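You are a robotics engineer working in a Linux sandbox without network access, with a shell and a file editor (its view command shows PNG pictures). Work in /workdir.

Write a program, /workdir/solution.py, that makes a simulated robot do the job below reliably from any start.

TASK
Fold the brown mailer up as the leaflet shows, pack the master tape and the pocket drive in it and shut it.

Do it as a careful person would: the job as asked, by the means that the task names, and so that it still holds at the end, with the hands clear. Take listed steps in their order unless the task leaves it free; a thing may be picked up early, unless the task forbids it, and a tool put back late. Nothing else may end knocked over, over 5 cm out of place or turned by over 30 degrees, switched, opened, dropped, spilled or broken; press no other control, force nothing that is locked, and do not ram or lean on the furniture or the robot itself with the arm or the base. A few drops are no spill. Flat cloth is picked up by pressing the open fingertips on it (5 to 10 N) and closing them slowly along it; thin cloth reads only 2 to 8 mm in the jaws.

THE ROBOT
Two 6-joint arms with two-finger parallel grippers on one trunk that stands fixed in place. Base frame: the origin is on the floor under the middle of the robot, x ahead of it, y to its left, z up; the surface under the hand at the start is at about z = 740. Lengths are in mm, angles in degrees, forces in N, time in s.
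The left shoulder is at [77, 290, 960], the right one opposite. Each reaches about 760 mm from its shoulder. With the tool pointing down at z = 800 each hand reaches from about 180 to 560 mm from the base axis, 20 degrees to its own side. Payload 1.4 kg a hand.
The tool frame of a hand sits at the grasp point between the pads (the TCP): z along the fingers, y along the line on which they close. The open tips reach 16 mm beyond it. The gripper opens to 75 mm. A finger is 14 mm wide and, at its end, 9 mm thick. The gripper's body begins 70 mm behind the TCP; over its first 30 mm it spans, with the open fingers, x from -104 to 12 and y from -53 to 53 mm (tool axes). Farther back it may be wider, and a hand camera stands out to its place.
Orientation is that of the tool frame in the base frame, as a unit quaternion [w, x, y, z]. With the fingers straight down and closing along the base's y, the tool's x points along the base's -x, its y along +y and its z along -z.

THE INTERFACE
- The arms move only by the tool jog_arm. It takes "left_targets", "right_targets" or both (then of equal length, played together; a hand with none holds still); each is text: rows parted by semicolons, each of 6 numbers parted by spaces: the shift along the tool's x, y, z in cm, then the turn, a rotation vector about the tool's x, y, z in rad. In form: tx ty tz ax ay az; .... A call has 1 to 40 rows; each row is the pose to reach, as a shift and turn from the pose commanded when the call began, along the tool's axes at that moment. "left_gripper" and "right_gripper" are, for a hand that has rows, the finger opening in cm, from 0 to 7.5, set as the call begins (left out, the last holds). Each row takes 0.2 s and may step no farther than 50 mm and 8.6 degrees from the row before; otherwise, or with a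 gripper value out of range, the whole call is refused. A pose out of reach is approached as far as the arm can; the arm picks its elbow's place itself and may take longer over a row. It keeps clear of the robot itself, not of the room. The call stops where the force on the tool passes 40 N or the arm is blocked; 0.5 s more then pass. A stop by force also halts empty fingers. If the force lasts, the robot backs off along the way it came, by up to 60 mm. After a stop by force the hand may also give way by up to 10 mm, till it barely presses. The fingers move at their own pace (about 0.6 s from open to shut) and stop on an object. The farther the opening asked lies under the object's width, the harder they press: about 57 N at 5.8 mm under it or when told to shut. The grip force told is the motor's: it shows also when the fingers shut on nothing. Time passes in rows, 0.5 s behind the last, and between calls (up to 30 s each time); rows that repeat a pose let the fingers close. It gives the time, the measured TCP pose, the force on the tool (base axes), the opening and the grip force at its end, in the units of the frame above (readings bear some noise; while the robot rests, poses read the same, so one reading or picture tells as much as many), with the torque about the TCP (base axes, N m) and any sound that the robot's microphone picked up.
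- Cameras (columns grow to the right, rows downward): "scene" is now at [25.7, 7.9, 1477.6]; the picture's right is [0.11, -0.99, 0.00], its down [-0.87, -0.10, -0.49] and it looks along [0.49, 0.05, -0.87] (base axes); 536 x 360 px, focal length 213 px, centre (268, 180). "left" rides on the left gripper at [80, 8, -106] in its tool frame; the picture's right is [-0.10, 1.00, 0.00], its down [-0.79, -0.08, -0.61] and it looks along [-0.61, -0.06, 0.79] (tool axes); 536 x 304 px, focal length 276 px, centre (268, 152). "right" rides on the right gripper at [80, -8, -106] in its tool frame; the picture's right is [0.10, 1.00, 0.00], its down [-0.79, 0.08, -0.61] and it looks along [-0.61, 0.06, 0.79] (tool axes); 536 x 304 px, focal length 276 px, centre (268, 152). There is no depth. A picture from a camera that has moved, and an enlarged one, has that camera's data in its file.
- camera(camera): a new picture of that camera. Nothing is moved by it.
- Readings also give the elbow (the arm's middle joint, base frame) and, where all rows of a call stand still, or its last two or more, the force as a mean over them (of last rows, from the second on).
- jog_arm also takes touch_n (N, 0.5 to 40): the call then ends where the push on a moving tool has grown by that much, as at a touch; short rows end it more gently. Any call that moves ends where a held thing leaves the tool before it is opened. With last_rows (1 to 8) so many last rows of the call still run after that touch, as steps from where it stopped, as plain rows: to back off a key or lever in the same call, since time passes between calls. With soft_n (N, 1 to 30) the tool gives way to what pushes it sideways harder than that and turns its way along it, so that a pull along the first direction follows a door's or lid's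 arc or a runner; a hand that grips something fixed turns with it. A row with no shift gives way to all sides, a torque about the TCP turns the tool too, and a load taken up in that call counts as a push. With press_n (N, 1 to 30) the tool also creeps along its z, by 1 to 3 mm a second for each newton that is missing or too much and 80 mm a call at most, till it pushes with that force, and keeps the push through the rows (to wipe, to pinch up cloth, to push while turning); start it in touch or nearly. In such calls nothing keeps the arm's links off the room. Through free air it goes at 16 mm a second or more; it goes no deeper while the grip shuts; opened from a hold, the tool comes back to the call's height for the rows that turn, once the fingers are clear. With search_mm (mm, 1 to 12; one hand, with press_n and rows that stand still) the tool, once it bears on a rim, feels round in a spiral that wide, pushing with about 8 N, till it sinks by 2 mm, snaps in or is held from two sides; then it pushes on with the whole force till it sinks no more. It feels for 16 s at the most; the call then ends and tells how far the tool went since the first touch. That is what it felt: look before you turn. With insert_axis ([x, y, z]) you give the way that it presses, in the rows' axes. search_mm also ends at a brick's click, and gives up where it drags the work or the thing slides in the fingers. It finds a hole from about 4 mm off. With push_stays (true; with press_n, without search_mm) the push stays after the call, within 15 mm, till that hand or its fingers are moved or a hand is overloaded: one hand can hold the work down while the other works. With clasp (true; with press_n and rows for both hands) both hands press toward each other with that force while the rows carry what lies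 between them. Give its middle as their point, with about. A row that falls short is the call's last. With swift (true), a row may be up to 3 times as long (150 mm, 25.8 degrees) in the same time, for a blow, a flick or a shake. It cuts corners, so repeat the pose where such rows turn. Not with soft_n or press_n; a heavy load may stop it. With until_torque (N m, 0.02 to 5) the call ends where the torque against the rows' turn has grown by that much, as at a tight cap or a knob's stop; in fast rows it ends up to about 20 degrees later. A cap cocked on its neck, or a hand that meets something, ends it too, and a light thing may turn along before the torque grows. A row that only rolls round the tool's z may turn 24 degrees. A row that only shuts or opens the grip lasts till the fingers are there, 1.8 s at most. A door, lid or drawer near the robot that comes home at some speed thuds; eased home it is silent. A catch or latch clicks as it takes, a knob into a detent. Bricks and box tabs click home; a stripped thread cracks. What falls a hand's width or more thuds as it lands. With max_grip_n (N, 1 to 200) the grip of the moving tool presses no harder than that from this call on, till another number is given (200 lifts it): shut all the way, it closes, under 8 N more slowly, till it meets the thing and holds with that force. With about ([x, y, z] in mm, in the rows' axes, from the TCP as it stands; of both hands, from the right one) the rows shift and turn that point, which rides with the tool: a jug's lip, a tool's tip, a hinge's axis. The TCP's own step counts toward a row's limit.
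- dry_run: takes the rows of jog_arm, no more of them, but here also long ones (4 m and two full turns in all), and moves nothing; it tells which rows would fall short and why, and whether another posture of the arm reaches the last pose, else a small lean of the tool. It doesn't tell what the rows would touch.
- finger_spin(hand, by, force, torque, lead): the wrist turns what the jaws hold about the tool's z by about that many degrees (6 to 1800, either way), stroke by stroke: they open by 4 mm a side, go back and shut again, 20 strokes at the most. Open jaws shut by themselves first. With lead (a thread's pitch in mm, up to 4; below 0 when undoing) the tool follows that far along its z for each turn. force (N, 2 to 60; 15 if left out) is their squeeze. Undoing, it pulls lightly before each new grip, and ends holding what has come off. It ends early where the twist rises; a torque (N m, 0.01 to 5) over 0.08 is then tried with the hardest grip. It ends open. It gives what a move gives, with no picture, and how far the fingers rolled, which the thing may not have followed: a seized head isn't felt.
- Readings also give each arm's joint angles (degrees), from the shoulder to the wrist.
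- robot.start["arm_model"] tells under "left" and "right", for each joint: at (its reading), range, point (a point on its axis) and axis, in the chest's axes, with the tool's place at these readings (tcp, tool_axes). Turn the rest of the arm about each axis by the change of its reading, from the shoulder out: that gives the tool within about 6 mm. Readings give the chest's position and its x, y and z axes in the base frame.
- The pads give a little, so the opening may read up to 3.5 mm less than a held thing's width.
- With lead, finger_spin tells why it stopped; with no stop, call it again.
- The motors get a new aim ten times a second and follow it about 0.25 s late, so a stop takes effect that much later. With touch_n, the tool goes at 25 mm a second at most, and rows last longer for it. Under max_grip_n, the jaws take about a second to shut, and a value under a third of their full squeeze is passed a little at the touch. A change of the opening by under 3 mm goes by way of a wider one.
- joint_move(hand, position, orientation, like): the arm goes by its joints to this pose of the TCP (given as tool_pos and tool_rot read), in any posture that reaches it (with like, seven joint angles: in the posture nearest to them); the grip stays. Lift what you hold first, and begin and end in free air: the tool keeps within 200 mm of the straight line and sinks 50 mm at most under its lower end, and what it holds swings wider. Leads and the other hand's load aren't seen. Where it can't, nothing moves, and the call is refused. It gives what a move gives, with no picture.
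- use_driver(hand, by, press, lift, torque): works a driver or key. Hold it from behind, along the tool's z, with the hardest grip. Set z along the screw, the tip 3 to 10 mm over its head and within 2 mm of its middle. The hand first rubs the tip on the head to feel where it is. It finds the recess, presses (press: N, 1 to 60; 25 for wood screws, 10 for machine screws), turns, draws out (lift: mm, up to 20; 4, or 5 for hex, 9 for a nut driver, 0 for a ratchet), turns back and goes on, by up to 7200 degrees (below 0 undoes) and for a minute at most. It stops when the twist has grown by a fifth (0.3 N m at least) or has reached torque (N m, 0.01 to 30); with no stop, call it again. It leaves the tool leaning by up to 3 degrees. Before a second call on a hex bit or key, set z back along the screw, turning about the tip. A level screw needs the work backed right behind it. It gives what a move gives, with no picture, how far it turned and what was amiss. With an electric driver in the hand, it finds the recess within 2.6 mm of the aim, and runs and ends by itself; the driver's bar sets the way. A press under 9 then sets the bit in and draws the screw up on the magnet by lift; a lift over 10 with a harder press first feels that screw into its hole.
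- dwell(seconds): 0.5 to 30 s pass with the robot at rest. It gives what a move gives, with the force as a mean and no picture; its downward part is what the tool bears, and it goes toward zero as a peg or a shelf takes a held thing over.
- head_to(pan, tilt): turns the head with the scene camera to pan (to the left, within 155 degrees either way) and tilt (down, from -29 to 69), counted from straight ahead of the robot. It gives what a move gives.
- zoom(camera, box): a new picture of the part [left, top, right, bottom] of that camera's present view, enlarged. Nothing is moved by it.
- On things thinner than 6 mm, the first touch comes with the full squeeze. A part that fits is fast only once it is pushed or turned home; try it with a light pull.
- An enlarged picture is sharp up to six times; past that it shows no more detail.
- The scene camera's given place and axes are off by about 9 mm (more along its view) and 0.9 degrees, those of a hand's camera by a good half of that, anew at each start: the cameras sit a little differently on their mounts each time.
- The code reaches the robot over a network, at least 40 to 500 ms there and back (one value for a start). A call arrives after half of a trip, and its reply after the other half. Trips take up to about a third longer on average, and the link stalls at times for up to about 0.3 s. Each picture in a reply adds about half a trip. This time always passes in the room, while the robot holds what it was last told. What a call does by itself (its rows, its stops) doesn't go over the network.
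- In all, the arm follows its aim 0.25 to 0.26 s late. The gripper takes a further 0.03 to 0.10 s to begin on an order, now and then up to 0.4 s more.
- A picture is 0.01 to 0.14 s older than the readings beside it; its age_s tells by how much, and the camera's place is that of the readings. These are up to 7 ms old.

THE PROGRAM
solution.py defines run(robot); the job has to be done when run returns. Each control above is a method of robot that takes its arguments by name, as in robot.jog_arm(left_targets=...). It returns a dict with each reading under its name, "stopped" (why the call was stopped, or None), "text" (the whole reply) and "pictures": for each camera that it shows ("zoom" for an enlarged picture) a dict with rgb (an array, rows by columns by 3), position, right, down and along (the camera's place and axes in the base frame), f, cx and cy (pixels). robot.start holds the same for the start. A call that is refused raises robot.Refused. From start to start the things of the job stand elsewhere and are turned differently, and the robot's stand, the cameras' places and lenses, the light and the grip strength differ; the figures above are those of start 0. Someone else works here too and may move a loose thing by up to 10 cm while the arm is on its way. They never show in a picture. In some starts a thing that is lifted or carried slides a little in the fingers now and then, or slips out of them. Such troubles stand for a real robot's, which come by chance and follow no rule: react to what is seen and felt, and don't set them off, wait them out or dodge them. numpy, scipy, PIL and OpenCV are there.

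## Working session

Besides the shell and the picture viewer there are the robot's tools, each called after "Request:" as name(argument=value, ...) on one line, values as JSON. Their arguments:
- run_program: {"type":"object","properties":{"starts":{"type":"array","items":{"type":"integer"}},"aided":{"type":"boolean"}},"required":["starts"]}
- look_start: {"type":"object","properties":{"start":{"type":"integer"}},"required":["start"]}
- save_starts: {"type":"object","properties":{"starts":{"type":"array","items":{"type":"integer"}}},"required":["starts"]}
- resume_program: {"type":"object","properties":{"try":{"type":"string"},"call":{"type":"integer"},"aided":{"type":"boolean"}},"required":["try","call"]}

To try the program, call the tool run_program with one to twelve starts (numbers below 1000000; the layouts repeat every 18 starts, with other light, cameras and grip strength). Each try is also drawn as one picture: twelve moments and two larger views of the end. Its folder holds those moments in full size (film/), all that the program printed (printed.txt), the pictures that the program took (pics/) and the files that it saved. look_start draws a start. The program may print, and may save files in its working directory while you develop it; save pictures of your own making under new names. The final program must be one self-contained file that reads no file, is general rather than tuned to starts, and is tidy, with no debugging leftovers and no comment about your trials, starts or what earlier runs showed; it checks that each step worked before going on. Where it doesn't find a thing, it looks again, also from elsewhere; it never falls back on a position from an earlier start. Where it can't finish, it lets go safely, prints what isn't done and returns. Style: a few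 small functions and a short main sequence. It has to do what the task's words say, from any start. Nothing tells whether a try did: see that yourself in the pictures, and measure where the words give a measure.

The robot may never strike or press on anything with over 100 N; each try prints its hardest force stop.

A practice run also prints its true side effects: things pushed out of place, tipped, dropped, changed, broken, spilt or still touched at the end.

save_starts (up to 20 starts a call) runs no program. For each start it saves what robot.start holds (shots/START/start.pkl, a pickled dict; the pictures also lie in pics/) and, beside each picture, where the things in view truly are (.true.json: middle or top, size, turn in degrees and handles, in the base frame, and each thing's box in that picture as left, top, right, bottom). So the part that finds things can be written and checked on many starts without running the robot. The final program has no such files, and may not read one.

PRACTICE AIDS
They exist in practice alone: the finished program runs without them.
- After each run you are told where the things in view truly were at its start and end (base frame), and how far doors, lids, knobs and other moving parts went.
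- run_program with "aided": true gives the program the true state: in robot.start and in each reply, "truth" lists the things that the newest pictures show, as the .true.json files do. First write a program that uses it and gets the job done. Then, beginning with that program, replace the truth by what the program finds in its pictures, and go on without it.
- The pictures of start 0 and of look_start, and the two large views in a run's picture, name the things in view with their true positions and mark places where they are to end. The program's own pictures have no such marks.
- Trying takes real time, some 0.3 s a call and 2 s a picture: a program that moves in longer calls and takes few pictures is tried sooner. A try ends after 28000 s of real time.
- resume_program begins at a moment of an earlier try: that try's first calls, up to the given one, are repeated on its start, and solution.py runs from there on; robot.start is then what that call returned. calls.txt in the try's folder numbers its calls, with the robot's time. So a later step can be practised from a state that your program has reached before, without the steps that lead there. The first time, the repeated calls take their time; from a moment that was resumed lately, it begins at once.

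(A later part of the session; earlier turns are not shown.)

View /workdir/pics/s.png

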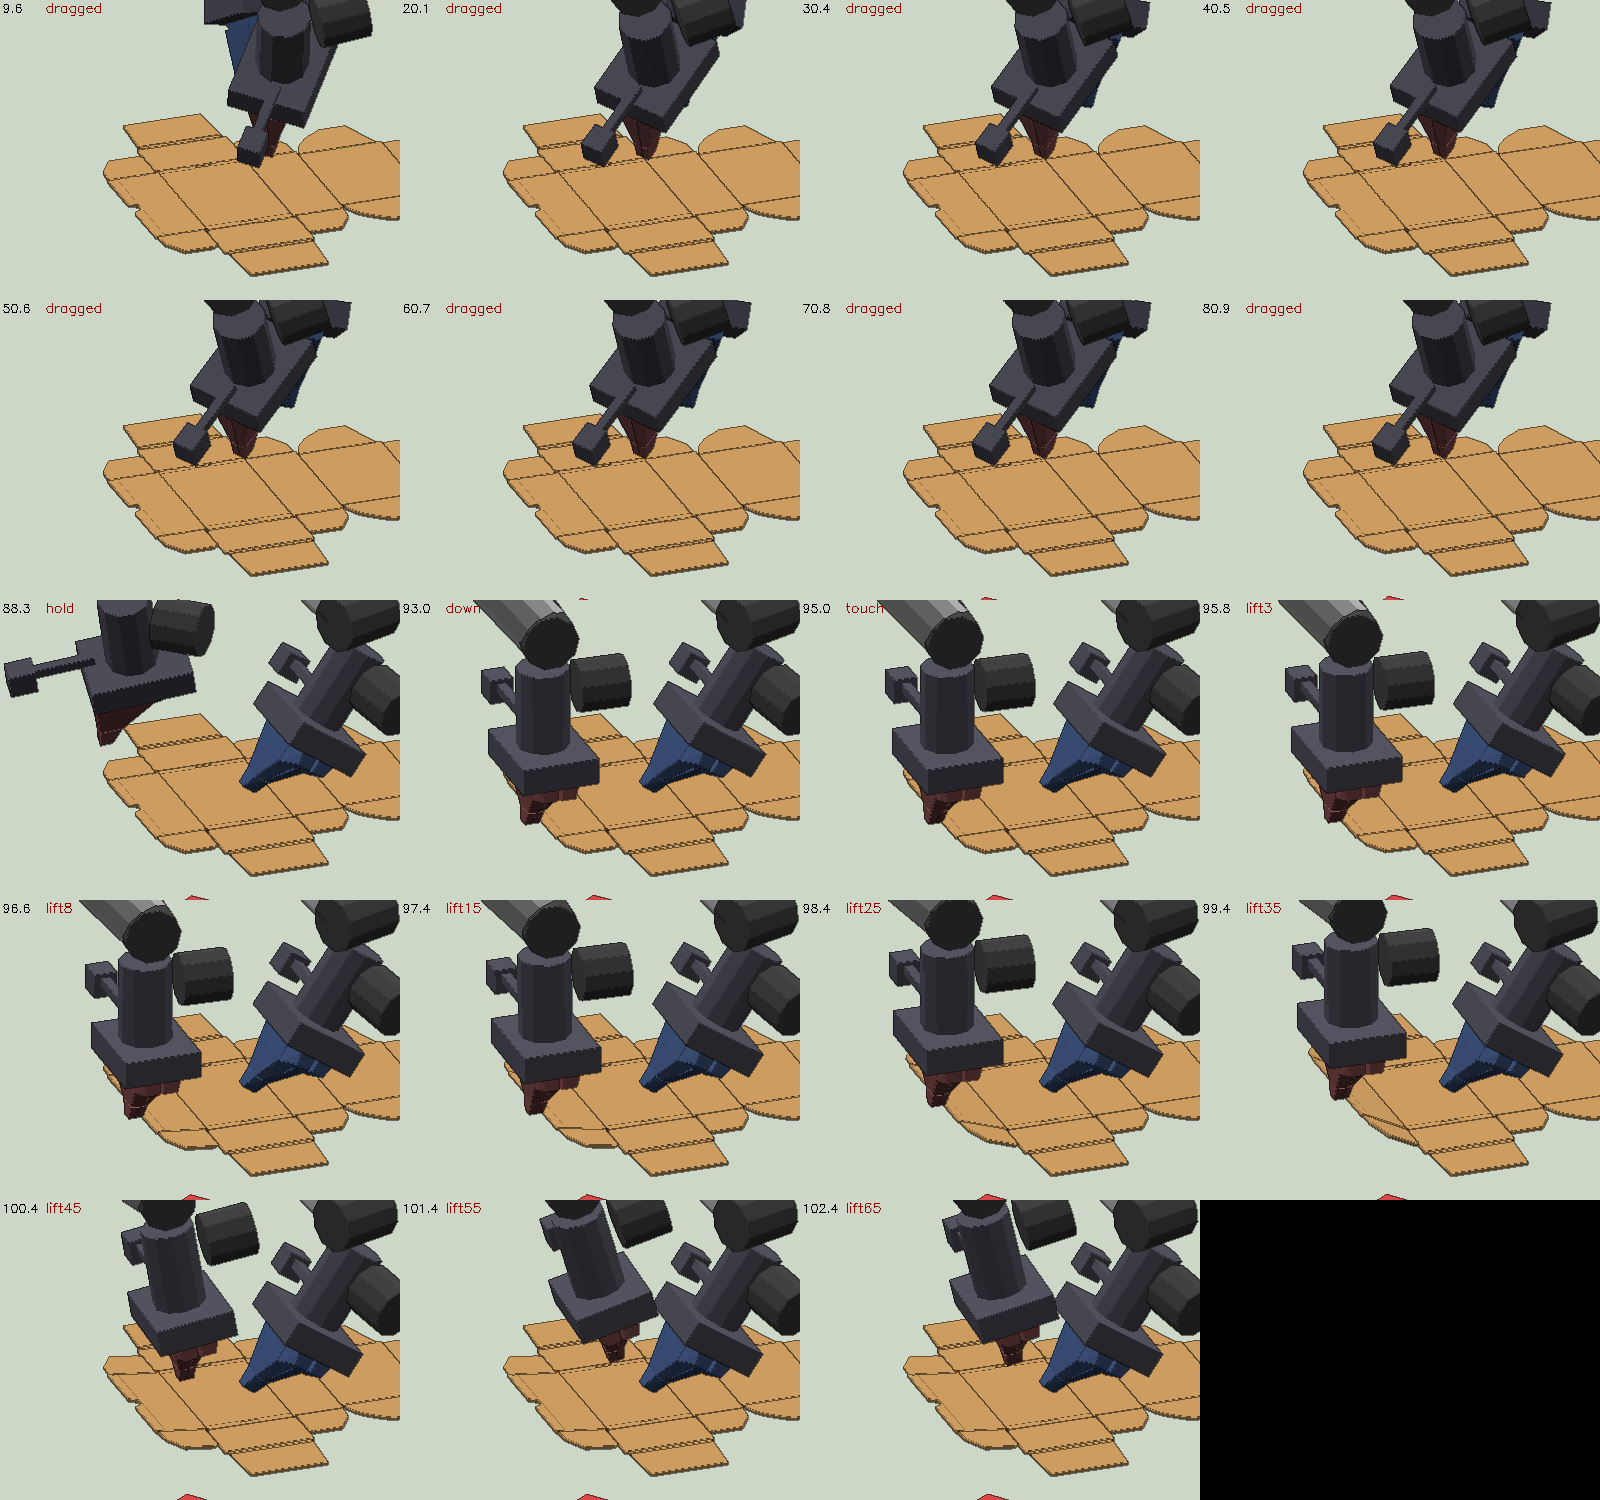

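```bash
cd /workdir && ls -la . src dev loc && wc -l src/*
```

```text
.:
total 88
drwxr-xr-x  9 agent agent  4096 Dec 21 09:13 .
drwxr-xr-x 22 root  root   4096 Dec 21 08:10 ..
drwxr-xr-x  2 agent agent  4096 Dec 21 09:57 dev
drwxr-xr-x  2 agent agent  4096 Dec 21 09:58 loc
drwxr-xr-x  2 agent agent  4096 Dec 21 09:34 pics
drwxr-xr-x 33 agent agent  4096 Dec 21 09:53 runs
drwxr-xr-x 20 agent agent  4096 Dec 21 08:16 shots
-rw-r--r--  1 agent agent 47184 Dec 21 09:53 solution.py
drwxr-xr-x  2 agent agent  4096 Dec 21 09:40 src
drwxr-xr-x  3 agent agent  4096 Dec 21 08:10 start0

dev:
total 148
drwxr-xr-x 2 agent agent 4096 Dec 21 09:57 .
drwxr-xr-x 9 agent agent 4096 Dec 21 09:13 ..
-rwxr-xr-x 1 agent agent   83 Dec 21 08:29 build.sh
-rw-r--r-- 1 agent agent  456 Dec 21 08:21 e1.py
-rw-r--r-- 1 agent agent  586 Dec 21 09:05 e10.py
-rw-r--r-- 1 agent agent  819 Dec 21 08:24 e2.py
-rw-r--r-- 1 agent agent 1078 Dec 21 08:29 e3.py
-rw-r--r-- 1 agent agent  206 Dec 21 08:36 e4.py
-rw-r--r-- 1 agent agent  792 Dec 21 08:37 e5.py
-rw-r--r-- 1 agent agent  686 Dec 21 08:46 e6.py
-rw-r--r-- 1 agent agent 1482 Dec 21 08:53 e7.py
-rw-r--r-- 1 agent agent 1443 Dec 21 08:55 e8.py
-rw-r--r-- 1 agent agent 1133 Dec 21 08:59 e9.py
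-rw-r--r-- 1 agent agent 1843 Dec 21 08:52 kin.py
-rw-r--r-- 1 agent agent  619 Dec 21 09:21 m1.py
-rw-r--r-- 1 agent agent 1819 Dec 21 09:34 m2.py
-rw-r--r-- 1 agent agent  795 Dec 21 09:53 m3.py
-rw-r--r-- 1 agent agent  638 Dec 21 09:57 m4.py
-rwxr-xr-x 1 agent agent  512 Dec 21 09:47 mk.sh
-rw-r--r-- 1 agent agent 1606 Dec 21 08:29 model.py
-rw-r--r-- 1 agent agent 4971 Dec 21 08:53 mot.py
-rw-r--r-- 1 agent agent 1017 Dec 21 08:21 sheet.py
-rw-r--r-- 1 agent agent  699 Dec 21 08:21 t1.py
-rw-r--r-- 1 agent agent 1376 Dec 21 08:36 t2.py
-rw-r--r-- 1 agent agent  739 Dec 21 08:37 t3.py
-rw-r--r-- 1 agent agent  709 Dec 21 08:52 t4.py
-rw-r--r-- 1 agent agent 1151 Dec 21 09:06 t5.py
-rw-r--r-- 1 agent agent  903 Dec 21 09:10 t6.py
-rw-r--r-- 1 agent agent 1103 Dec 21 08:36 true_poses.json
-rw-r--r-- 1 agent agent 1082 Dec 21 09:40 v.py
-rw-r--r-- 1 agent agent 1116 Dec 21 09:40 v1.py
-rw-r--r-- 1 agent agent 1253 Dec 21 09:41 v2.py
-rw-r--r-- 1 agent agent 2171 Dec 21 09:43 v3.py
-rw-r--r-- 1 agent agent  524 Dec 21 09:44 v4.py
-rw-r--r-- 1 agent agent 1842 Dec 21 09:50 v5.py
-rw-r--r-- 1 agent agent 1181 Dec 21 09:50 v6.py

loc:
total 60
drwxr-xr-x 2 agent agent  4096 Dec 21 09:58 .
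drwxr-xr-x 9 agent agent  4096 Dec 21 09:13 ..
-rw-r--r-- 1 agent agent  2859 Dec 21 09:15 back.pkl
-rw-r--r-- 1 agent agent  2859 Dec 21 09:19 front.pkl
-rw-r--r-- 1 agent agent   867 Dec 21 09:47 h.py
-rw-r--r-- 1 agent agent  4081 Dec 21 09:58 held.pkl
-rw-r--r-- 1 agent agent 16643 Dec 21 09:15 sim.py
-rw-r--r-- 1 agent agent   331 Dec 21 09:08 t0.py
-rw-r--r-- 1 agent agent   379 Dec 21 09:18 t1.py
-rw-r--r-- 1 agent agent   201 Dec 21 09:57 t2.py
-rw-r--r-- 1 agent agent  2705 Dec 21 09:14 tmp.pkl

src:
total 64
drwxr-xr-x 2 agent agent  4096 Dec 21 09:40 .
drwxr-xr-x 9 agent agent  4096 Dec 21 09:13 ..
-rw-r--r-- 1 agent agent 10160 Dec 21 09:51 a_core.py
-rw-r--r-- 1 agent agent  4346 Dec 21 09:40 b_model.py
-rw-r--r-- 1 agent agent  8180 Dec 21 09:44 c_see.py
-rw-r--r-- 1 agent agent 10189 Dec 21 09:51 m_job.py
-rw-r--r-- 1 agent agent  2320 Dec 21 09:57 o_place.py
-rw-r--r-- 1 agent agent  1886 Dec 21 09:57 p_fold.py
-rw-r--r-- 1 agent agent  4949 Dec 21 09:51 x_dev.py
  236 src/a_core.py
   92 src/b_model.py
  159 src/c_see.py
  207 src/m_job.py
   47 src/o_place.py
   48 src/p_fold.py
   76 src/x_dev.py
  865 total
```

```bash
cd /workdir && cat src/a_core.py src/b_model.py
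```

```text
"""Fold the brown mailer, pack the master tape and the pocket drive, and shut it.

Lengths are in mm, angles in degrees and forces in N. The mailer's frame has its origin on the table
under the middle of its floor, X along its length, Y toward the lid and Z up. A side is +1 (right) or -1.
"""
import cv2
import numpy as np
from scipy.spatial.transform import Rotation

X, Y, Z = np.eye(3)
NAME = {1: 'right', -1: 'left'}
STIFFNESS = np.array([80, 80, 80, 10, 10, 10.])  # of the joints, N m per rad
FLEX = .055  # a loaded link gives way by this share of its joint's trail, and the readings don't show it
CUBE = np.mgrid[-1:2:2, -1:2:2, -1:2:2].reshape(3, -1).T
JOINTS = [0, 1, 3, 4, 5, 6]  # the third of the seven readings is no real joint
TIP = 16.  # the fingertips lie this far beyond the TCP


class Failed(Exception):
    """A step did not work and can't be put right."""


def vec(*values):
    return np.array(values, float)


def turn(axis, degrees=None):
    """The rotation about an axis, or the one given by a rotation vector in rad."""
    axis = np.asarray(axis, float)
    return cv2.Rodrigues(axis if degrees is None else axis * np.radians(degrees))[0]


def rotvec(R):
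    return Rotation.from_matrix(R).as_rotvec()


def wrap(degrees):
    return (degrees + 180) % 360 - 180


def sin(degrees):
    return np.sin(np.radians(degrees))


def cos(degrees):
    return np.cos(np.radians(degrees))


def hand(side, out=0, near=0, roll=0):
    """A hand pointing down with its camera toward the mailer's front, then rolled (camera outward)
    and leant outward and toward the front."""
    lean = turn(np.radians([near, side * out, 0]))
    return lean @ turn(Z, side * roll) @ np.array([-Y, -X, -Z]).T


class Frame:
    """A place and a rotation."""

    def __init__(self, p=(0, 0, 0), R=np.eye(3)):
        self.p, self.R = np.array(p, float), np.array(R, float)

    def __call__(self, points):
        return np.asarray(points, float) @ self.R.T + self.p

    def __matmul__(self, other):
        return Frame(self(other.p), self.R @ other.R)

    def inverse(self):
        return Frame(-self.R.T @ self.p, self.R.T)

    def toward(self, other, share):
        return Frame(self.p + (other.p - self.p) * share, self.R @ turn(rotvec(self.R.T @ other.R) * share))

    def gap(self, other):
        return np.linalg.norm(self.p - other.p), np.degrees(np.linalg.norm(rotvec(self.R.T @ other.R)))

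    @property
    def yaw(self):
        return np.degrees(np.arctan2(self.R[1, 0], self.R[0, 0]))


class Arm:
    """One arm's kinematics. Its poses are those of the point between the fingertips."""

    def __init__(self, side, reading, model):
        self.side, self.name = side, NAME[side]
        chest = Frame(reading['chest position'], np.array(reading['chest axes']).T)
        self.at = np.radians(model['at'])[JOINTS]
        self.limits = np.radians(model['range'])[JOINTS].T
        self.points = chest(model['point'])[JOINTS]
        axes = (np.array(model['axis']) @ chest.R.T)[JOINTS]
        self.axes = axes / np.linalg.norm(axes, axis=1)[:, None]
        tool = Rotation.from_matrix(np.array(model['tool_axes']).T).as_matrix()
        self.home = chest @ Frame(model['tcp'], tool) @ Frame(TIP * Z)
        self.offset = np.zeros(6)  # from the joints' readings to their true angles
        self.shift = np.zeros(3)  # from where the arm is told to stand to where it does
        self.mount = Frame()  # from where the hand's camera is told to sit to where it does
        self.read(reading)
        self.settle()

    def read(self, reading):
        w, x, y, z = reading[self.name + '_tool_rot']
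        self.pose = Frame(reading[self.name + '_tool_pos'], Rotation.from_quat([x, y, z, w]).as_matrix()) @ Frame(TIP * Z)
        self.q = self.solve(self.pose, np.radians(reading[self.name + '_joint angles'])[JOINTS])[0]
        self.opening = reading[self.name + '_opening']

    def settle(self):
        """Takes the present pose as what the motors were last told."""
        self.sent = self.pose
        self.aim, self.push = self.true_pose(), np.zeros(3)

    def links(self, q):
        """The pose at these joint angles, and a point and the axis of each joint."""
        link, points, axes = Frame(), [], []
        for point, axis, angle in zip(self.points, self.axes, q - self.at):
            points.append(link(point))
            axes.append(link.R @ axis)
            R = turn(axis * angle)
            link = link @ Frame(point - R @ point, R)
        return link @ self.home, np.array(points), np.array(axes)

    def forward(self, q):
        """The pose and the Jacobian at these joint angles."""
        pose, points, axes = self.links(q)
        return pose, np.vstack([np.cross(axes, pose.p - points).T, axes.T])

    def solve(self, pose, q):
        """The joint angles near q for a pose, and by how much they miss it."""
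        weight = vec(1, 1, 1, 200, 200, 200)
        for _ in range(40):
            now, J = self.forward(q)
            miss = weight * np.r_[pose.p - now.p, rotvec(pose.R @ now.R.T)]
            if np.linalg.norm(miss) < .05:
                break
            J = J * weight[:, None]
            step = np.linalg.solve(J.T @ J + 25 * np.eye(6), J.T @ miss)
            q = np.clip(q + step * min(1, .5 / np.abs(step).max()), *self.limits)
        return q, np.linalg.norm(miss)

    def loaded(self, pose, push, q):
        """What to tell the soft joints so that they push with a force at a true pose."""
        q, miss = self.solve(Frame(-self.shift) @ pose, q)
        trail = self.forward(q)[1][:3].T @ push / 1000 / STIFFNESS
        return self.links(q - self.offset + (1 + FLEX) * trail)[0], q, miss

    def trail(self):
        return self.solve(self.sent, self.q)[0] - self.q

    def force(self):
        """The force with which the fingertips push, from how far the joints trail."""
        weight = vec(1, 1, 1, 6, 6, 6)
        lever = self.forward(self.q)[1][:3].T * weight[:, None] / 1000
        return np.linalg.lstsq(lever, STIFFNESS * self.trail() * weight, rcond=None)[0]

    def true_pose(self):
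        return Frame(self.shift) @ self.links(self.q + self.offset - FLEX * self.trail())[0]

    def fingers(self):
        """Points whose hulls cover the fingers and the palm."""
        pose = self.true_pose()
        corners = (7, -6, 8), (7, 8, 8), (-12, -6, 6), (-12, 8, 6), (16, -6, -75), (16, 32, -75), (-70, -6, -60), (-70, 32, -60)
        return [pose([(x, side * (self.opening / 2 + y), z) for x, y, z in corners]) for side in NAME] \
            + [pose((-45, 0, -88) + CUBE * (60, 75, 12))]

    def parts(self):
        """Points whose hulls cover the whole arm."""
        pose, joints = self.true_pose(), self.links(self.q + self.offset)[1] + self.shift
        rods = [(joints[1], joints[2], 48), (joints[2], joints[3], 40), (joints[3], joints[4], 48),
                (joints[4], pose((-44, 0, -120)), 36), (pose((0, 0, -135)), pose((85, 0, -128)), 18)]
        return self.fingers() + [np.r_[a + CUBE * radius, b + CUBE * radius] for a, b, radius in rods]


def at(point, R, push=(0, 0, 0)):
    """A waypoint: where the fingertips go, how the hand stands and with what force it pushes."""
    return Frame(point, R), np.array(push, float)


class Hands:
    """Moves both arms along waypoints."""

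    def __init__(self, robot):
        self.robot = robot
        self.arm = {side: Arm(side, robot.start, robot.start['arm_model'][name]) for side, name in NAME.items()}
        self.clicks = 0

    def note(self, reply):
        if 'left_tool_pos' in reply:
            for arm in self.arm.values():
                arm.read(reply)
        self.clicks += 'click' in reply['text']
        return reply

    def plan(self, arm, way, frame, speed):
        """Rows (told pose, meant pose, force) through the waypoints."""
        rows, q, last, last_push, told = [], arm.q, arm.aim, arm.push, arm.sent
        for pose, push in way:
            pose, push = frame @ pose, frame.R @ push
            shift, angle = last.gap(pose)
            count = max(shift / (speed / 5), angle / 6.5, np.linalg.norm(push - last_push) / 5, .1)
            for share in np.linspace(0, 1, int(np.ceil(count)) + 1)[1:]:
                meant, force = last.toward(pose, share), last_push + (push - last_push) * share
                target, q, miss = arm.loaded(meant, force, q)
                self.check(arm, q, miss)
                shift, angle = told.gap(target)
                parts = int(max(shift / 42, angle / 8)) + 1
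                rows += [(told.toward(target, (i + 1) / parts), meant, force) for i in range(parts)]
                told = target
            last, last_push = pose, push
        return rows

    def check(self, arm, q, miss):
        if miss > 25:
            raise Failed('a pose is out of reach of the %s hand' % arm.name)

    def move(self, ways, frame=Frame(), speed=100, grip=None, **options):
        """Takes the hands through their waypoints together; tells whether they went all the way."""
        rows = {side: self.plan(self.arm[side], way, frame, speed) for side, way in ways.items()}
        count = max(len(r) for r in rows.values())
        rows = {side: [r[i * len(r) // count] for i in range(count)] for side, r in rows.items()}
        for first in range(0, count, 40):
            call = dict(options)
            for side in rows:
                arm = self.arm[side]
                steps = [(arm.sent @ Frame(-TIP * Z)).inverse() @ row[0] @ Frame(-TIP * Z) for row in rows[side][first:first + 40]]
                call[arm.name + '_targets'] = '; '.join('%.3f %.3f %.3f %.5f %.5f %.5f' % (*s.p / 10, *rotvec(s.R)) for s in steps)
                if grip is not None:
                    call[arm.name + '_gripper'] = float(np.clip(grip, 0, 75)) / 10
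            stopped = self.note(self.robot.jog_arm(**call))['stopped']
            for side in rows:
                arm = self.arm[side]
                arm.sent, arm.aim, arm.push = rows[side][first:first + 40][-1]
                if stopped:
                    arm.settle()
            if stopped:
                return False
        return True


def flip(points, sx=1, sy=1):
    return [(x * sx, y * sy) for x, y in points]


def whole(half):
    return half + flip(half, -1)[::-1]


def blank():
    """Each panel of the mailer: its parent, a point of its crease, the crease's axis and its flat outline."""
    ear = [(80, 55), (123, 55), (127, 59), (127, 94), (102, 109), (80, 110.4)]
    wing = [(72, 115), (79, 116), (90, 120.5), (99, 126.5), (107, 134), (116, 145), (124, 157), (124, 187.5), (72, 205.5)]
    notch = [(11 * cos(a), 11 * sin(a) - 112.3) for a in (0, 30, 60, 90)]
    panels = {'floor': (None, (0, 0), X, whole([(80, -51.5), (83.3, -51.5), (83.3, 51.5), (80, 51.5)])),
              'front wall': ('floor', (0, -51.5), -X, whole([(80, -51.5), (80, -112.3)] + notch)),
              'back wall': ('floor', (0, 51.5), X, whole([(80, 51.5), (80, 112.3)])),
              'lid': ('back wall', (0, 112.3), X, whole([(72, 112.3), (72, 212.3)])),
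              'tuck flap': ('lid', (0, 212.3), X, whole([(67.5, 212.3), (67.5, 251), (65.5, 259), (60, 265), (52, 267)]))}
    for side, name in NAME.items():
        for part, parent, outline in (
                ('front ear', 'front wall', flip(ear, 1, -1)), ('back ear', 'back wall', ear), ('lid wing', 'lid', wing),
                ('outer wall', 'floor', [(83.3, -51.5), (89, -53), (144.3, -53), (144.3, 53), (89, 53), (83.3, 51.5)]),
                ('wall top', name + ' outer wall', [(144.3, -49), (151.1, -49), (151.1, 49), (144.3, 49)]),
                ('inner wall', name + ' wall top', [(151.1, -49), (209.5, -45.5), (209.5, 45.5), (151.1, 49)])):
            panels[name + ' ' + part] = (parent, (side * outline[0][0], 0), -side * Y, flip(outline, side))
    return panels


PANELS = blank()
SLOTS = [flip([(74, -11), (78.5, -11), (78.5, 11), (74, 11)], side) for side in NAME]
GRID = vec(220, 120)  # the flat blank is drawn in half millimetres from this far left and in front of the origin


def draw_blank():
    labels = np.full((800, 880), -1, np.int16)
    for label, outline in [*enumerate(p[3] for p in PANELS.values()), *((-1, slot) for slot in SLOTS)]:
        cv2.fillPoly(labels, [np.int32((outline + GRID) * 32)], label, shift=4)
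    return labels


LABELS = draw_blank()


def panel_at(flat):
    """The number of the panel at each point of the flat blank, or -1."""
    u, v = np.clip(np.nan_to_num((flat[..., :2] + GRID) * 2 + .5), 0, (879, 799)).astype(int).T
    return LABELS[v, u].T


def along_outline(outline, step):
    """Points along an outline, with their outward normals."""
    outline = np.array(outline, float)
    outline = outline if cv2.contourArea(np.float32(outline), True) > 0 else outline[::-1]
    for a, b in zip(outline, np.roll(outline, -1, axis=0)):
        length = np.linalg.norm(b - a)
        count = round(length / step)
        for i in range(count):
            yield vec(*(a + (b - a) * (i + .5) / count), 0), vec(b[1] - a[1], a[0] - b[0], 0) / length


def cut_edges():
    """Points on the cut edges of the blank: their panels, places and outward normals."""
    edges = [(i, p, n) for i, panel in enumerate(PANELS.values()) for p, n in along_outline(panel[3], 4)
             if panel_at(p + 1.2 * n) < 0]
    edges += [(0, p, -n) for slot in SLOTS for p, n in along_outline(slot, 2.2)]
    return [np.array(column) for column in zip(*edges)]


EDGE_PANEL, EDGE_POINT, EDGE_NORMAL = cut_edges()


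def panel_frames(angle):
    """For each panel, the frame that takes its flat middle plane to its place in the folded mailer."""
    frames = {None: Frame(1.5 * Z)}
    for name, (parent, point, axis, _) in PANELS.items():
        R, point = turn(axis, angle.get(name, 0)), vec(*point, 0)
        frames[name] = frames[parent] @ Frame(point - R @ point, R)
    return {name: frames[name] for name in PANELS}


def hidden(points, eye, frames):
    """Which of the points a panel hides from the eye."""
    behind = np.zeros(len(points), bool)
    for label, frame in enumerate(frames):
        start, end = frame.inverse()(eye), frame.inverse()(points)
        for height in (-1.2, 1.2):
            share = (start[2] - height) / (start[2] - end[:, 2] + 1e-9)
            behind |= (share > 0) & (share < 1) & (panel_at(start + share[:, None] * (end - start)) == label) \
                & ((1 - share) * np.linalg.norm(end - start, axis=1) > 1.5)
    return behind
```

```bash
cd /workdir && cat src/c_see.py src/m_job.py
```

```text
class Picture:
    """A camera's picture and the camera's place as it is told."""

    def __init__(self, data):
        self.rgb = np.float32(data['rgb'])
        axes = np.array([data['right'], data['down'], data['along']], float).T
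        self.camera = Frame(data['position'], Rotation.from_matrix(axes).as_matrix())
        self.f, self.centre = data['f'], vec(data['cx'], data['cy']) - .5
        self.free = np.ones(self.rgb.shape[:2], np.float32)  # 0 where the robot is in the way
        self.slopes = {}
        self.tan = np.log(np.maximum(self.rgb[..., 0] - .6 * self.rgb[..., 2], 0) + 25)

    def project(self, points):
        """The pixels of points that are given in the camera's frame."""
        return self.centre + self.f * points[..., :2] / np.maximum(points[..., 2:], 10)

    def seen(self, frames):
        return [self.camera.inverse() @ frame for frame in frames]

    def block(self, hulls):
        """Marks what lies behind these parts of the robot as hidden."""
        for points in map(self.camera.inverse(), hulls):
            if points[:, 2].min() > 15:
                cv2.fillConvexPoly(self.free, cv2.convexHull(np.int32(self.project(points))), 0)

    def on_plane(self, pixels, height):
        """Where the rays through these pixels meet a level plane."""
        rays = np.insert((pixels - self.centre) / self.f, 2, 1, axis=-1) @ self.camera.R.T
        return self.camera.p + rays * (height - self.camera.p[2]) / rays[..., 2:]

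    def contrast(self, pixels, normals, blur):
        """How strongly the card's colour falls off at the pixels, along the normals."""
        if blur not in self.slopes:
            smooth = cv2.GaussianBlur(self.tan, (0, 0), blur)
            self.slopes[blur] = [cv2.Sobel(smooth, -1, *order) * self.free * blur / 3.2 for order in ((1, 0), (0, 1))]
        dx, dy = (sample(slope, pixels) for slope in self.slopes[blur])
        across, along = -dx * normals[..., 0] - dy * normals[..., 1], dx * normals[..., 1] - dy * normals[..., 0]
        return np.tanh(np.maximum(across - np.abs(along), 0) / .4)


def sample(image, pixels):
    flat = np.float32(pixels).reshape(len(pixels), -1, 2)
    return cv2.remap(image, flat, None, cv2.INTER_LINEAR).reshape(pixels.shape[:-1])


def nudge(values):
    """The frame for a shift in mm and a turn in degrees."""
    return Frame(values[:3], turn(np.radians(values[3:6])))


class Edges:
    """The points on the mailer's edges that a camera should see. The frames take the panels into the camera's frame."""

    def __init__(self, picture, frames):
        self.picture = picture
        eyes = np.array([frame.inverse().p for frame in frames])[EDGE_PANEL] - EDGE_POINT
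        eyes /= np.linalg.norm(eyes, axis=1)[:, None]
        face, rim = 1.5 * np.sign(eyes[:, 2:]) * Z, (eyes * EDGE_NORMAL).sum(axis=1) > .3
        self.panel = np.r_[EDGE_PANEL, EDGE_PANEL[rim]]
        self.point = np.r_[EDGE_POINT + face, (EDGE_POINT - face)[rim]]
        outward = np.r_[EDGE_NORMAL, face[rim] / 1.5]
        points = self.place(frames)
        pixels = picture.project(points)
        along, out = (picture.project(self.place(frames, step)) - pixels
                      for step in (np.cross(np.r_[EDGE_NORMAL, EDGE_NORMAL[rim]], Z), outward))
        self.normal = along[:, ::-1] * (1, -1) / (np.linalg.norm(along, axis=1)[:, None] + 1e-9)
        self.normal *= np.sign((self.normal * out).sum(axis=1))[:, None]
        self.keep((points[:, 2] > 40) & (sample(picture.free, pixels) > .5) & ~hidden(points, np.zeros(3), frames)
                  & (np.linalg.norm(along, axis=1) * points[:, 2] > .35 * picture.f))

    def keep(self, chosen):
        self.panel, self.point, self.normal = self.panel[chosen], self.point[chosen], self.normal[chosen]

    def place(self, frames, step=0):
        R, p = np.array([f.R for f in frames]), np.array([f.p for f in frames])
        return np.einsum('nij,nj->ni', R[self.panel], self.point + step) + p[self.panel]

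    def pixels(self, frames):
        return self.picture.project(self.place(frames))

    def score(self, frames, shifts, blur):
        """For each point and each shift of it in the picture, how well it lies on an edge."""
        return self.picture.contrast(self.pixels(frames)[:, None] + shifts, self.normal[:, None], blur)

    def match(self, frames, reach):
        """Looks for the edges in the picture, across their run."""
        steps = np.linspace(-reach, reach, 49)
        score = self.score(frames, steps[:, None] * self.normal[:, None], max(.8, reach / 8))
        best = (score * (1 - .4 * (steps / reach) ** 2)).argmax(axis=1)
        self.found = self.pixels(frames) + steps[best, None] * self.normal
        self.weight = score[np.arange(len(best)), best] * (np.abs(steps[best]) < reach)

    def misses(self, frames):
        return ((self.pixels(frames) - self.found) * self.normal).sum(axis=1) * self.weight


def adjust(misses, values, spread, tolerance, trust=None):
    """Robust least squares, where each value is thought to lie within its spread of zero."""
    for _ in range(5):
        miss = misses(values)
        J = np.array([(misses(values + step) - miss) / .01 for step in np.eye(len(values)) * .01]).T
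        weight = .3 / (1 + (miss / tolerance) ** 2) ** 2 / (trust or tolerance) ** 2
        values = values - np.linalg.solve(J.T * weight @ J + np.diag(spread ** -2.), J.T * weight @ miss + values / spread ** 2)
    return values


def fit(picture, frames_for, values, spread, reaches):
    """Changes the values till the model lies on the picture's edges. Gives them, and the edges."""
    for reach in reaches:
        edges = Edges(picture, frames_for(values))
        if len(edges.panel) < 20:
            raise Failed('the mailer is out of sight')
        edges.match(frames_for(values), reach)
        values = adjust(lambda v: edges.misses(frames_for(v)), values, spread, reach / 3)
    return values, edges


def aim_camera(picture, frames, reach=44):
    """The turn of the camera, in degrees, that roughly lays the model on the picture."""
    shifts = np.mgrid[-reach:reach + 1:2, -reach:reach + 1:2].reshape(2, -1).T
    best = (-1, None)
    for roll in range(-6, 7, 2):
        rolled = [Frame(R=turn(Z, roll)) @ frame for frame in frames]
        score = Edges(picture, rolled).score(rolled, shifts, 3).sum(axis=0)
        u, v = np.degrees(shifts[score.argmax()] / picture.f) * .85
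        best = max(best, (score.max(), (-v, u, roll)))
    return best[1]


def find_blank(picture, table):
    """The frame of the flat blank, from a search of the whole table."""
    grid = np.mgrid[50:800:4, -450:550:4].transpose(1, 2, 0)
    pixels = picture.project(picture.camera.inverse()(np.insert(grid, 2, table + 3, axis=2)))
    smooth = cv2.GaussianBlur(sample(picture.tan, pixels), (0, 0), 1.2)
    free = cv2.erode(sample(picture.free, pixels), np.ones((5, 5)))
    slope = np.array([cv2.Sobel(smooth, -1, *order) * free for order in ((0, 1), (1, 0))])
    slope /= np.linalg.norm(slope, axis=0) + .4
    best = (-np.inf,)
    for yaw in range(0, 360, 3):
        kernel = np.zeros((2, 141, 141), np.float32)
        rows, columns, _ = np.int32(EDGE_POINT @ turn(Z, yaw).T / 4 + 70.5).T
        for axis in (0, 1):
            np.add.at(kernel[axis], (rows, columns), -EDGE_NORMAL @ turn(Z, yaw)[axis])
        score = sum(cv2.filter2D(slope[axis], -1, kernel[axis], borderType=cv2.BORDER_CONSTANT) for axis in (0, 1))
        best = max(best, (score.max(), *grid.reshape(-1, 2)[score.argmax()], yaw))
    return Frame((*best[1:3], table), turn(Z, best[3]))


def find_fingertips(pictures, guesses):
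    """The pixels of the fingertips: the top of what is dark in all the pictures, near each guess."""
    bright = np.max([p.rgb.sum(axis=2) / np.median(p.rgb.sum(axis=2)) for p in pictures], axis=0)
    tips = []
    for u, v in np.int32(guesses) - 28:
        window = cv2.resize(bright[v:v + 56, u:u + 56], None, fx=4, fy=4)
        rows, columns = np.nonzero(window < np.percentile(window, (3, 70)).mean())
        tips.append((u + (columns[rows <= rows.min() + 6].mean() + .5) / 4 - .5, v + rows.min() / 4 - .5))
    return np.array(tips)


SHOULDER_PLATE = vec(100, 0, 850) + CUBE * (78, 400, 3)


class Job:
    """The robot, and what it knows of the mailer."""

    def __init__(self, robot):
        self.robot = robot
        self.hands = Hands(robot)
        self.box = Frame((380, 0, 740), turn(Z, -90))
        self.angle = dict.fromkeys(list(PANELS)[1:], 0.)
        self.scene = None  # the latest whole picture of the scene camera
        self.scene_mount = Frame()  # from where that camera is told to sit to where it does
        self.views = {side: [] for side in NAME}  # the hands' views of the flat blank

    def go(self, side, *way, **options):
        return self.hands.move({side: way}, self.box, **options)

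    def both(self, ways, **options):
        return self.hands.move(ways, self.box, **options)

    def now(self, side):
        return self.box.inverse() @ self.hands.arm[side].true_pose()

    def scene_picture(self, around=None):
        """A picture of the whole scene, or one enlarged to show these points."""
        if around is None:
            picture = self.scene = Picture(self.hands.note(self.robot.camera(camera='scene'))['pictures']['scene'])
        else:
            pixels, size = self.scene.project(self.scene.camera.inverse()(around)), vec(536, 360)
            half = size * np.clip(((pixels.max(axis=0) - pixels.min(axis=0)) / size).max(), 1 / 6, 1) / 2
            middle = np.clip((pixels.max(axis=0) + pixels.min(axis=0)) / 2, half, size - half)
            reply = self.robot.zoom(camera='scene', box=np.r_[middle - half, middle + half].tolist())
            picture = Picture(self.hands.note(reply)['pictures']['zoom'])
        picture.camera = picture.camera @ self.scene_mount
        picture.block([SHOULDER_PLATE, *self.hands.arm[1].parts(), *self.hands.arm[-1].parts()])
        return picture

    def hand_picture(self, side):
        arm = self.hands.arm[side]
        picture = Picture(self.hands.note(self.robot.camera(camera=arm.name))['pictures'][arm.name])
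        picture.camera = arm.true_pose() @ arm.pose.inverse() @ picture.camera @ arm.mount
        picture.block(arm.fingers() + self.hands.arm[-side].parts())
        return picture

    def panels(self, box=None, angle=None):
        return [(box or self.box) @ frame for frame in panel_frames(angle or self.angle).values()]

    def close_up(self, margin=25, changes=({},)):
        """An enlarged picture of the mailer, wide enough for it with each of these changes of its angles."""
        points = [frame(np.insert(panel[3], 2, 0, axis=1)) for change in changes
                  for frame, panel in zip(self.panels(angle={**self.angle, **change}), PANELS.values())]
        return self.scene_picture((np.concatenate(points)[:, None] + CUBE * (margin, margin, 0)).reshape(-1, 3))


def shifted(box, values):
    """The mailer's frame after a slide and a turn on the table."""
    return box @ Frame((values[0], values[1], 0), turn(Z, values[2]))


def look_for_blank(job):
    """Finds the flat blank anywhere on the table, and gives the close-up of it."""
    job.box = find_blank(job.scene_picture(), job.box.p[2])
    picture = job.close_up()
    values, edges = fit(picture, lambda v: picture.seen(job.panels(shifted(job.box, v))), np.zeros(3), vec(20, 20, 5), (14, 8, 4, 2))
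    job.box = shifted(job.box, values)
    if (edges.weight > .25).mean() < .4:
        raise Failed('the flat mailer is not to be seen')
    return picture


VIEWS = [((40, -20, 130), 15, 0, 0), ((20, 0, 80), 35, 0, 0), ((40, -20, 90), 25, 0, 75), ((70, -60, 90), 0, 25, 30), ((90, -70, 80), 0, -12, -15)]


def view_blank(job, side):
    """Notes where a hand's camera truly is, by its picture of the flat blank."""
    arm, picture = job.hands.arm[side], job.hand_picture(side)
    frames = picture.seen(job.panels())
    try:
        values = vec(0, 0, 0, *aim_camera(picture, frames))
        values, edges = fit(picture, lambda v: [nudge(v) @ f for f in frames], values, vec(15, 15, 15, 5, 5, 5), (20, 14, 10, 6, 3, 2))
    except Failed:
        return
    told = arm.true_pose().inverse() @ picture.camera @ arm.mount.inverse()
    found = (edges.weight > .25)
    say('view', side, len(found), found.mean().round(2), values)
    if found.sum() > 70 and found.mean() > .55:
        job.views[side].append((picture, arm.q - FLEX * arm.trail(), told, job.box.inverse() @ picture.camera @ nudge(values).inverse()))


def calibrate(job):
    """Finds the errors of both arms' joints and of all three cameras' mounts from the views of the blank."""
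    apex = vec(4.7, 39.9, 0) * [(1, 1, 1), (1, -1, 1)]
    tips = {}
    for side, views in job.views.items():
        if len(views) < 3:
            raise Failed('the %s hand does not see the mailer' % NAME[side])
        picture, _, told, _ = views[0]
        tips[side] = find_fingertips([view[0] for view in views], picture.project(told.inverse()(apex)))

    def misses(values):
        box, rows = shifted(Frame(values[3] * Z) @ job.box, values), []
        for side, own in zip(NAME, values[4:].reshape(2, -1)):
            offset, mount, shift = np.split(own, (6, 12))
            for picture, q, told, seen in job.views[side]:
                hand_by_eye = box @ seen @ (told @ nudge(mount)).inverse()
                gap = (Frame(shift) @ job.hands.arm[side].links(q + np.radians(offset))[0]).inverse() @ hand_by_eye
                rows += [gap.p, 3 * np.degrees(rotvec(gap.R))]
            rows += list(2 * (picture.project((told @ nudge(mount)).inverse()(apex)) - tips[side]))
        return np.concatenate(rows)

    values, spread = np.zeros(34), np.r_[15, 15, 1.5, 2, [.6, .5, .6, 3, 2, 2, 4, 4, 6, .35, .35, .35, 12, 12, 5] * 2]
    for tolerance in (30, 8, 3):
        values = adjust(misses, values, spread, tolerance, .6)
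    say('calibrated', values, 'rms', np.sqrt(np.mean(misses(values) ** 2)).round(2))
    for side, own in zip(NAME, values[4:].reshape(2, -1)):
        arm = job.hands.arm[side]
        arm.offset, arm.mount, arm.shift = np.radians(own[:6]), nudge(own[6:12]), own[12:]
        arm.aim = arm.true_pose()
    return shifted(Frame(values[3] * Z) @ job.box, values)


def learn_errors(job):
    """Shows the flat blank to both hands' cameras, and sets the arms and the scene camera right by it."""
    before = job.box
    stand = Frame(np.clip(job.box(MIDDLE), (320, -60, 0), (400, 110, 2000)), turn(Z, -90))
    job.views = {side: [] for side in NAME}
    for side in NAME:
        for point, *stance in VIEWS:
            job.hands.move({side: [at(vec(*point) * (side, 1, 1), hand(side, *stance))] * 3}, stand, speed=200, grip=75)
            view_blank(job, side)
        make_way(job, side)
    picture = look_for_blank(job)
    if before.gap(job.box)[0] > 3:
        return False
    frames, true_box = picture.seen(job.panels()), calibrate(job)
    edges = Edges(picture, frames)
    edges.match(frames, 2)
    job.box = true_box
    frames = picture.seen(job.panels())
    values = np.zeros(6)
    for tolerance in (30, 5, 1):
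        values = adjust(lambda v: edges.misses([nudge(v) @ f for f in frames]), values, vec(7, 7, 10, .7, .7, .7), tolerance)
    job.scene_mount = job.scene_mount @ nudge(values).inverse()
    say('scene', values)
    return True


def make_way(job, *sides):
    """Takes hands out of the scene camera's sight of the table."""
    job.hands.move({side: [at((side * 270, -70, 190), hand(side, out=20, roll=30))] for side in sides},
                   Frame((380, 0, job.box.p[2]), turn(Z, -90)), speed=220)


def family(names):
    """The numbers of these panels and of all that hang on them."""
    names = set(names)
    for name, panel in PANELS.items():
        if panel[0] in names:
            names.add(name)
    return [i for i, name in enumerate(PANELS) if name in names]


def search_place(job, picture, unsure, reach):
    """Slides and turns the model on the table till the panels whose angles are known lie on the picture."""
    slides = np.mgrid[-reach:reach + 1:4, -reach:reach + 1:4].reshape(2, -1).T
    best = (-1,)
    for yaw in np.arange(-(reach // 8), reach // 8 + 1) * 3:
        frames = [picture.seen(job.panels(shifted(job.box, (*slide, yaw)))) for slide in ((0, 0), (1, 0), (0, 1))]
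        edges = Edges(picture, frames[0])
        edges.keep(~np.isin(edges.panel, family(unsure)))
        drift = np.stack([edges.pixels(f) - edges.pixels(frames[0]) for f in frames[1:]], axis=1)
        score = edges.score(frames[0], slides @ drift, 2.5).sum(axis=0)
        best = max(best, (score.max(), *slides[score.argmax()], yaw))
    job.box = shifted(job.box, best[1:])


def search_angle(job, picture, name, angles, unsure):
    """Tries the angles for one crease and keeps the one that suits the picture best."""
    def merit(angle):
        frames = picture.seen(job.panels(angle={**job.angle, name: angle}))
        edges = Edges(picture, frames)
        edges.keep(~np.isin(edges.panel, family(unsure)))
        return (edges.score(frames, np.linspace(-2, 2, 3)[:, None] * edges.normal[:, None], 1.2).max(axis=1) - .15).sum()
    job.angle[name] = max(angles, key=merit)


def look(job, unsure=None, reach=24):
    """Measures the mailer's place and all its angles. Unsure gives a range for those that may have changed much."""
    unsure = unsure or {}
    picture = job.close_up(reach + 20, [{name: ends[i] for name, ends in unsure.items()} for i in (0, 1)])
    search_place(job, picture, unsure, reach)
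    for i, (name, (low, high)) in enumerate(unsure.items()):
        search_angle(job, picture, name, np.arange(low, high + 1, 2 if name == 'back wall' else 4), list(unsure)[i + 1:])
    names, start = list(job.angle), vec(*job.angle.values())

    def frames_for(values):
        return picture.seen(job.panels(shifted(job.box, values), dict(zip(names, start + values[3:]))))
    spread = np.r_[4, 4, 2, np.where(np.abs(start) > 3, 5., 1.5)]
    values, edges = fit(picture, frames_for, np.zeros(len(spread)), spread, (8, 5, 3))
    job.box, job.angle = shifted(job.box, values), dict(zip(names, start + values[3:]))
    job.fit = (edges.weight > .25).mean()
    looked(job, picture)
    if job.fit < .45 and reach < 100:
        look(job, unsure, 112)
```

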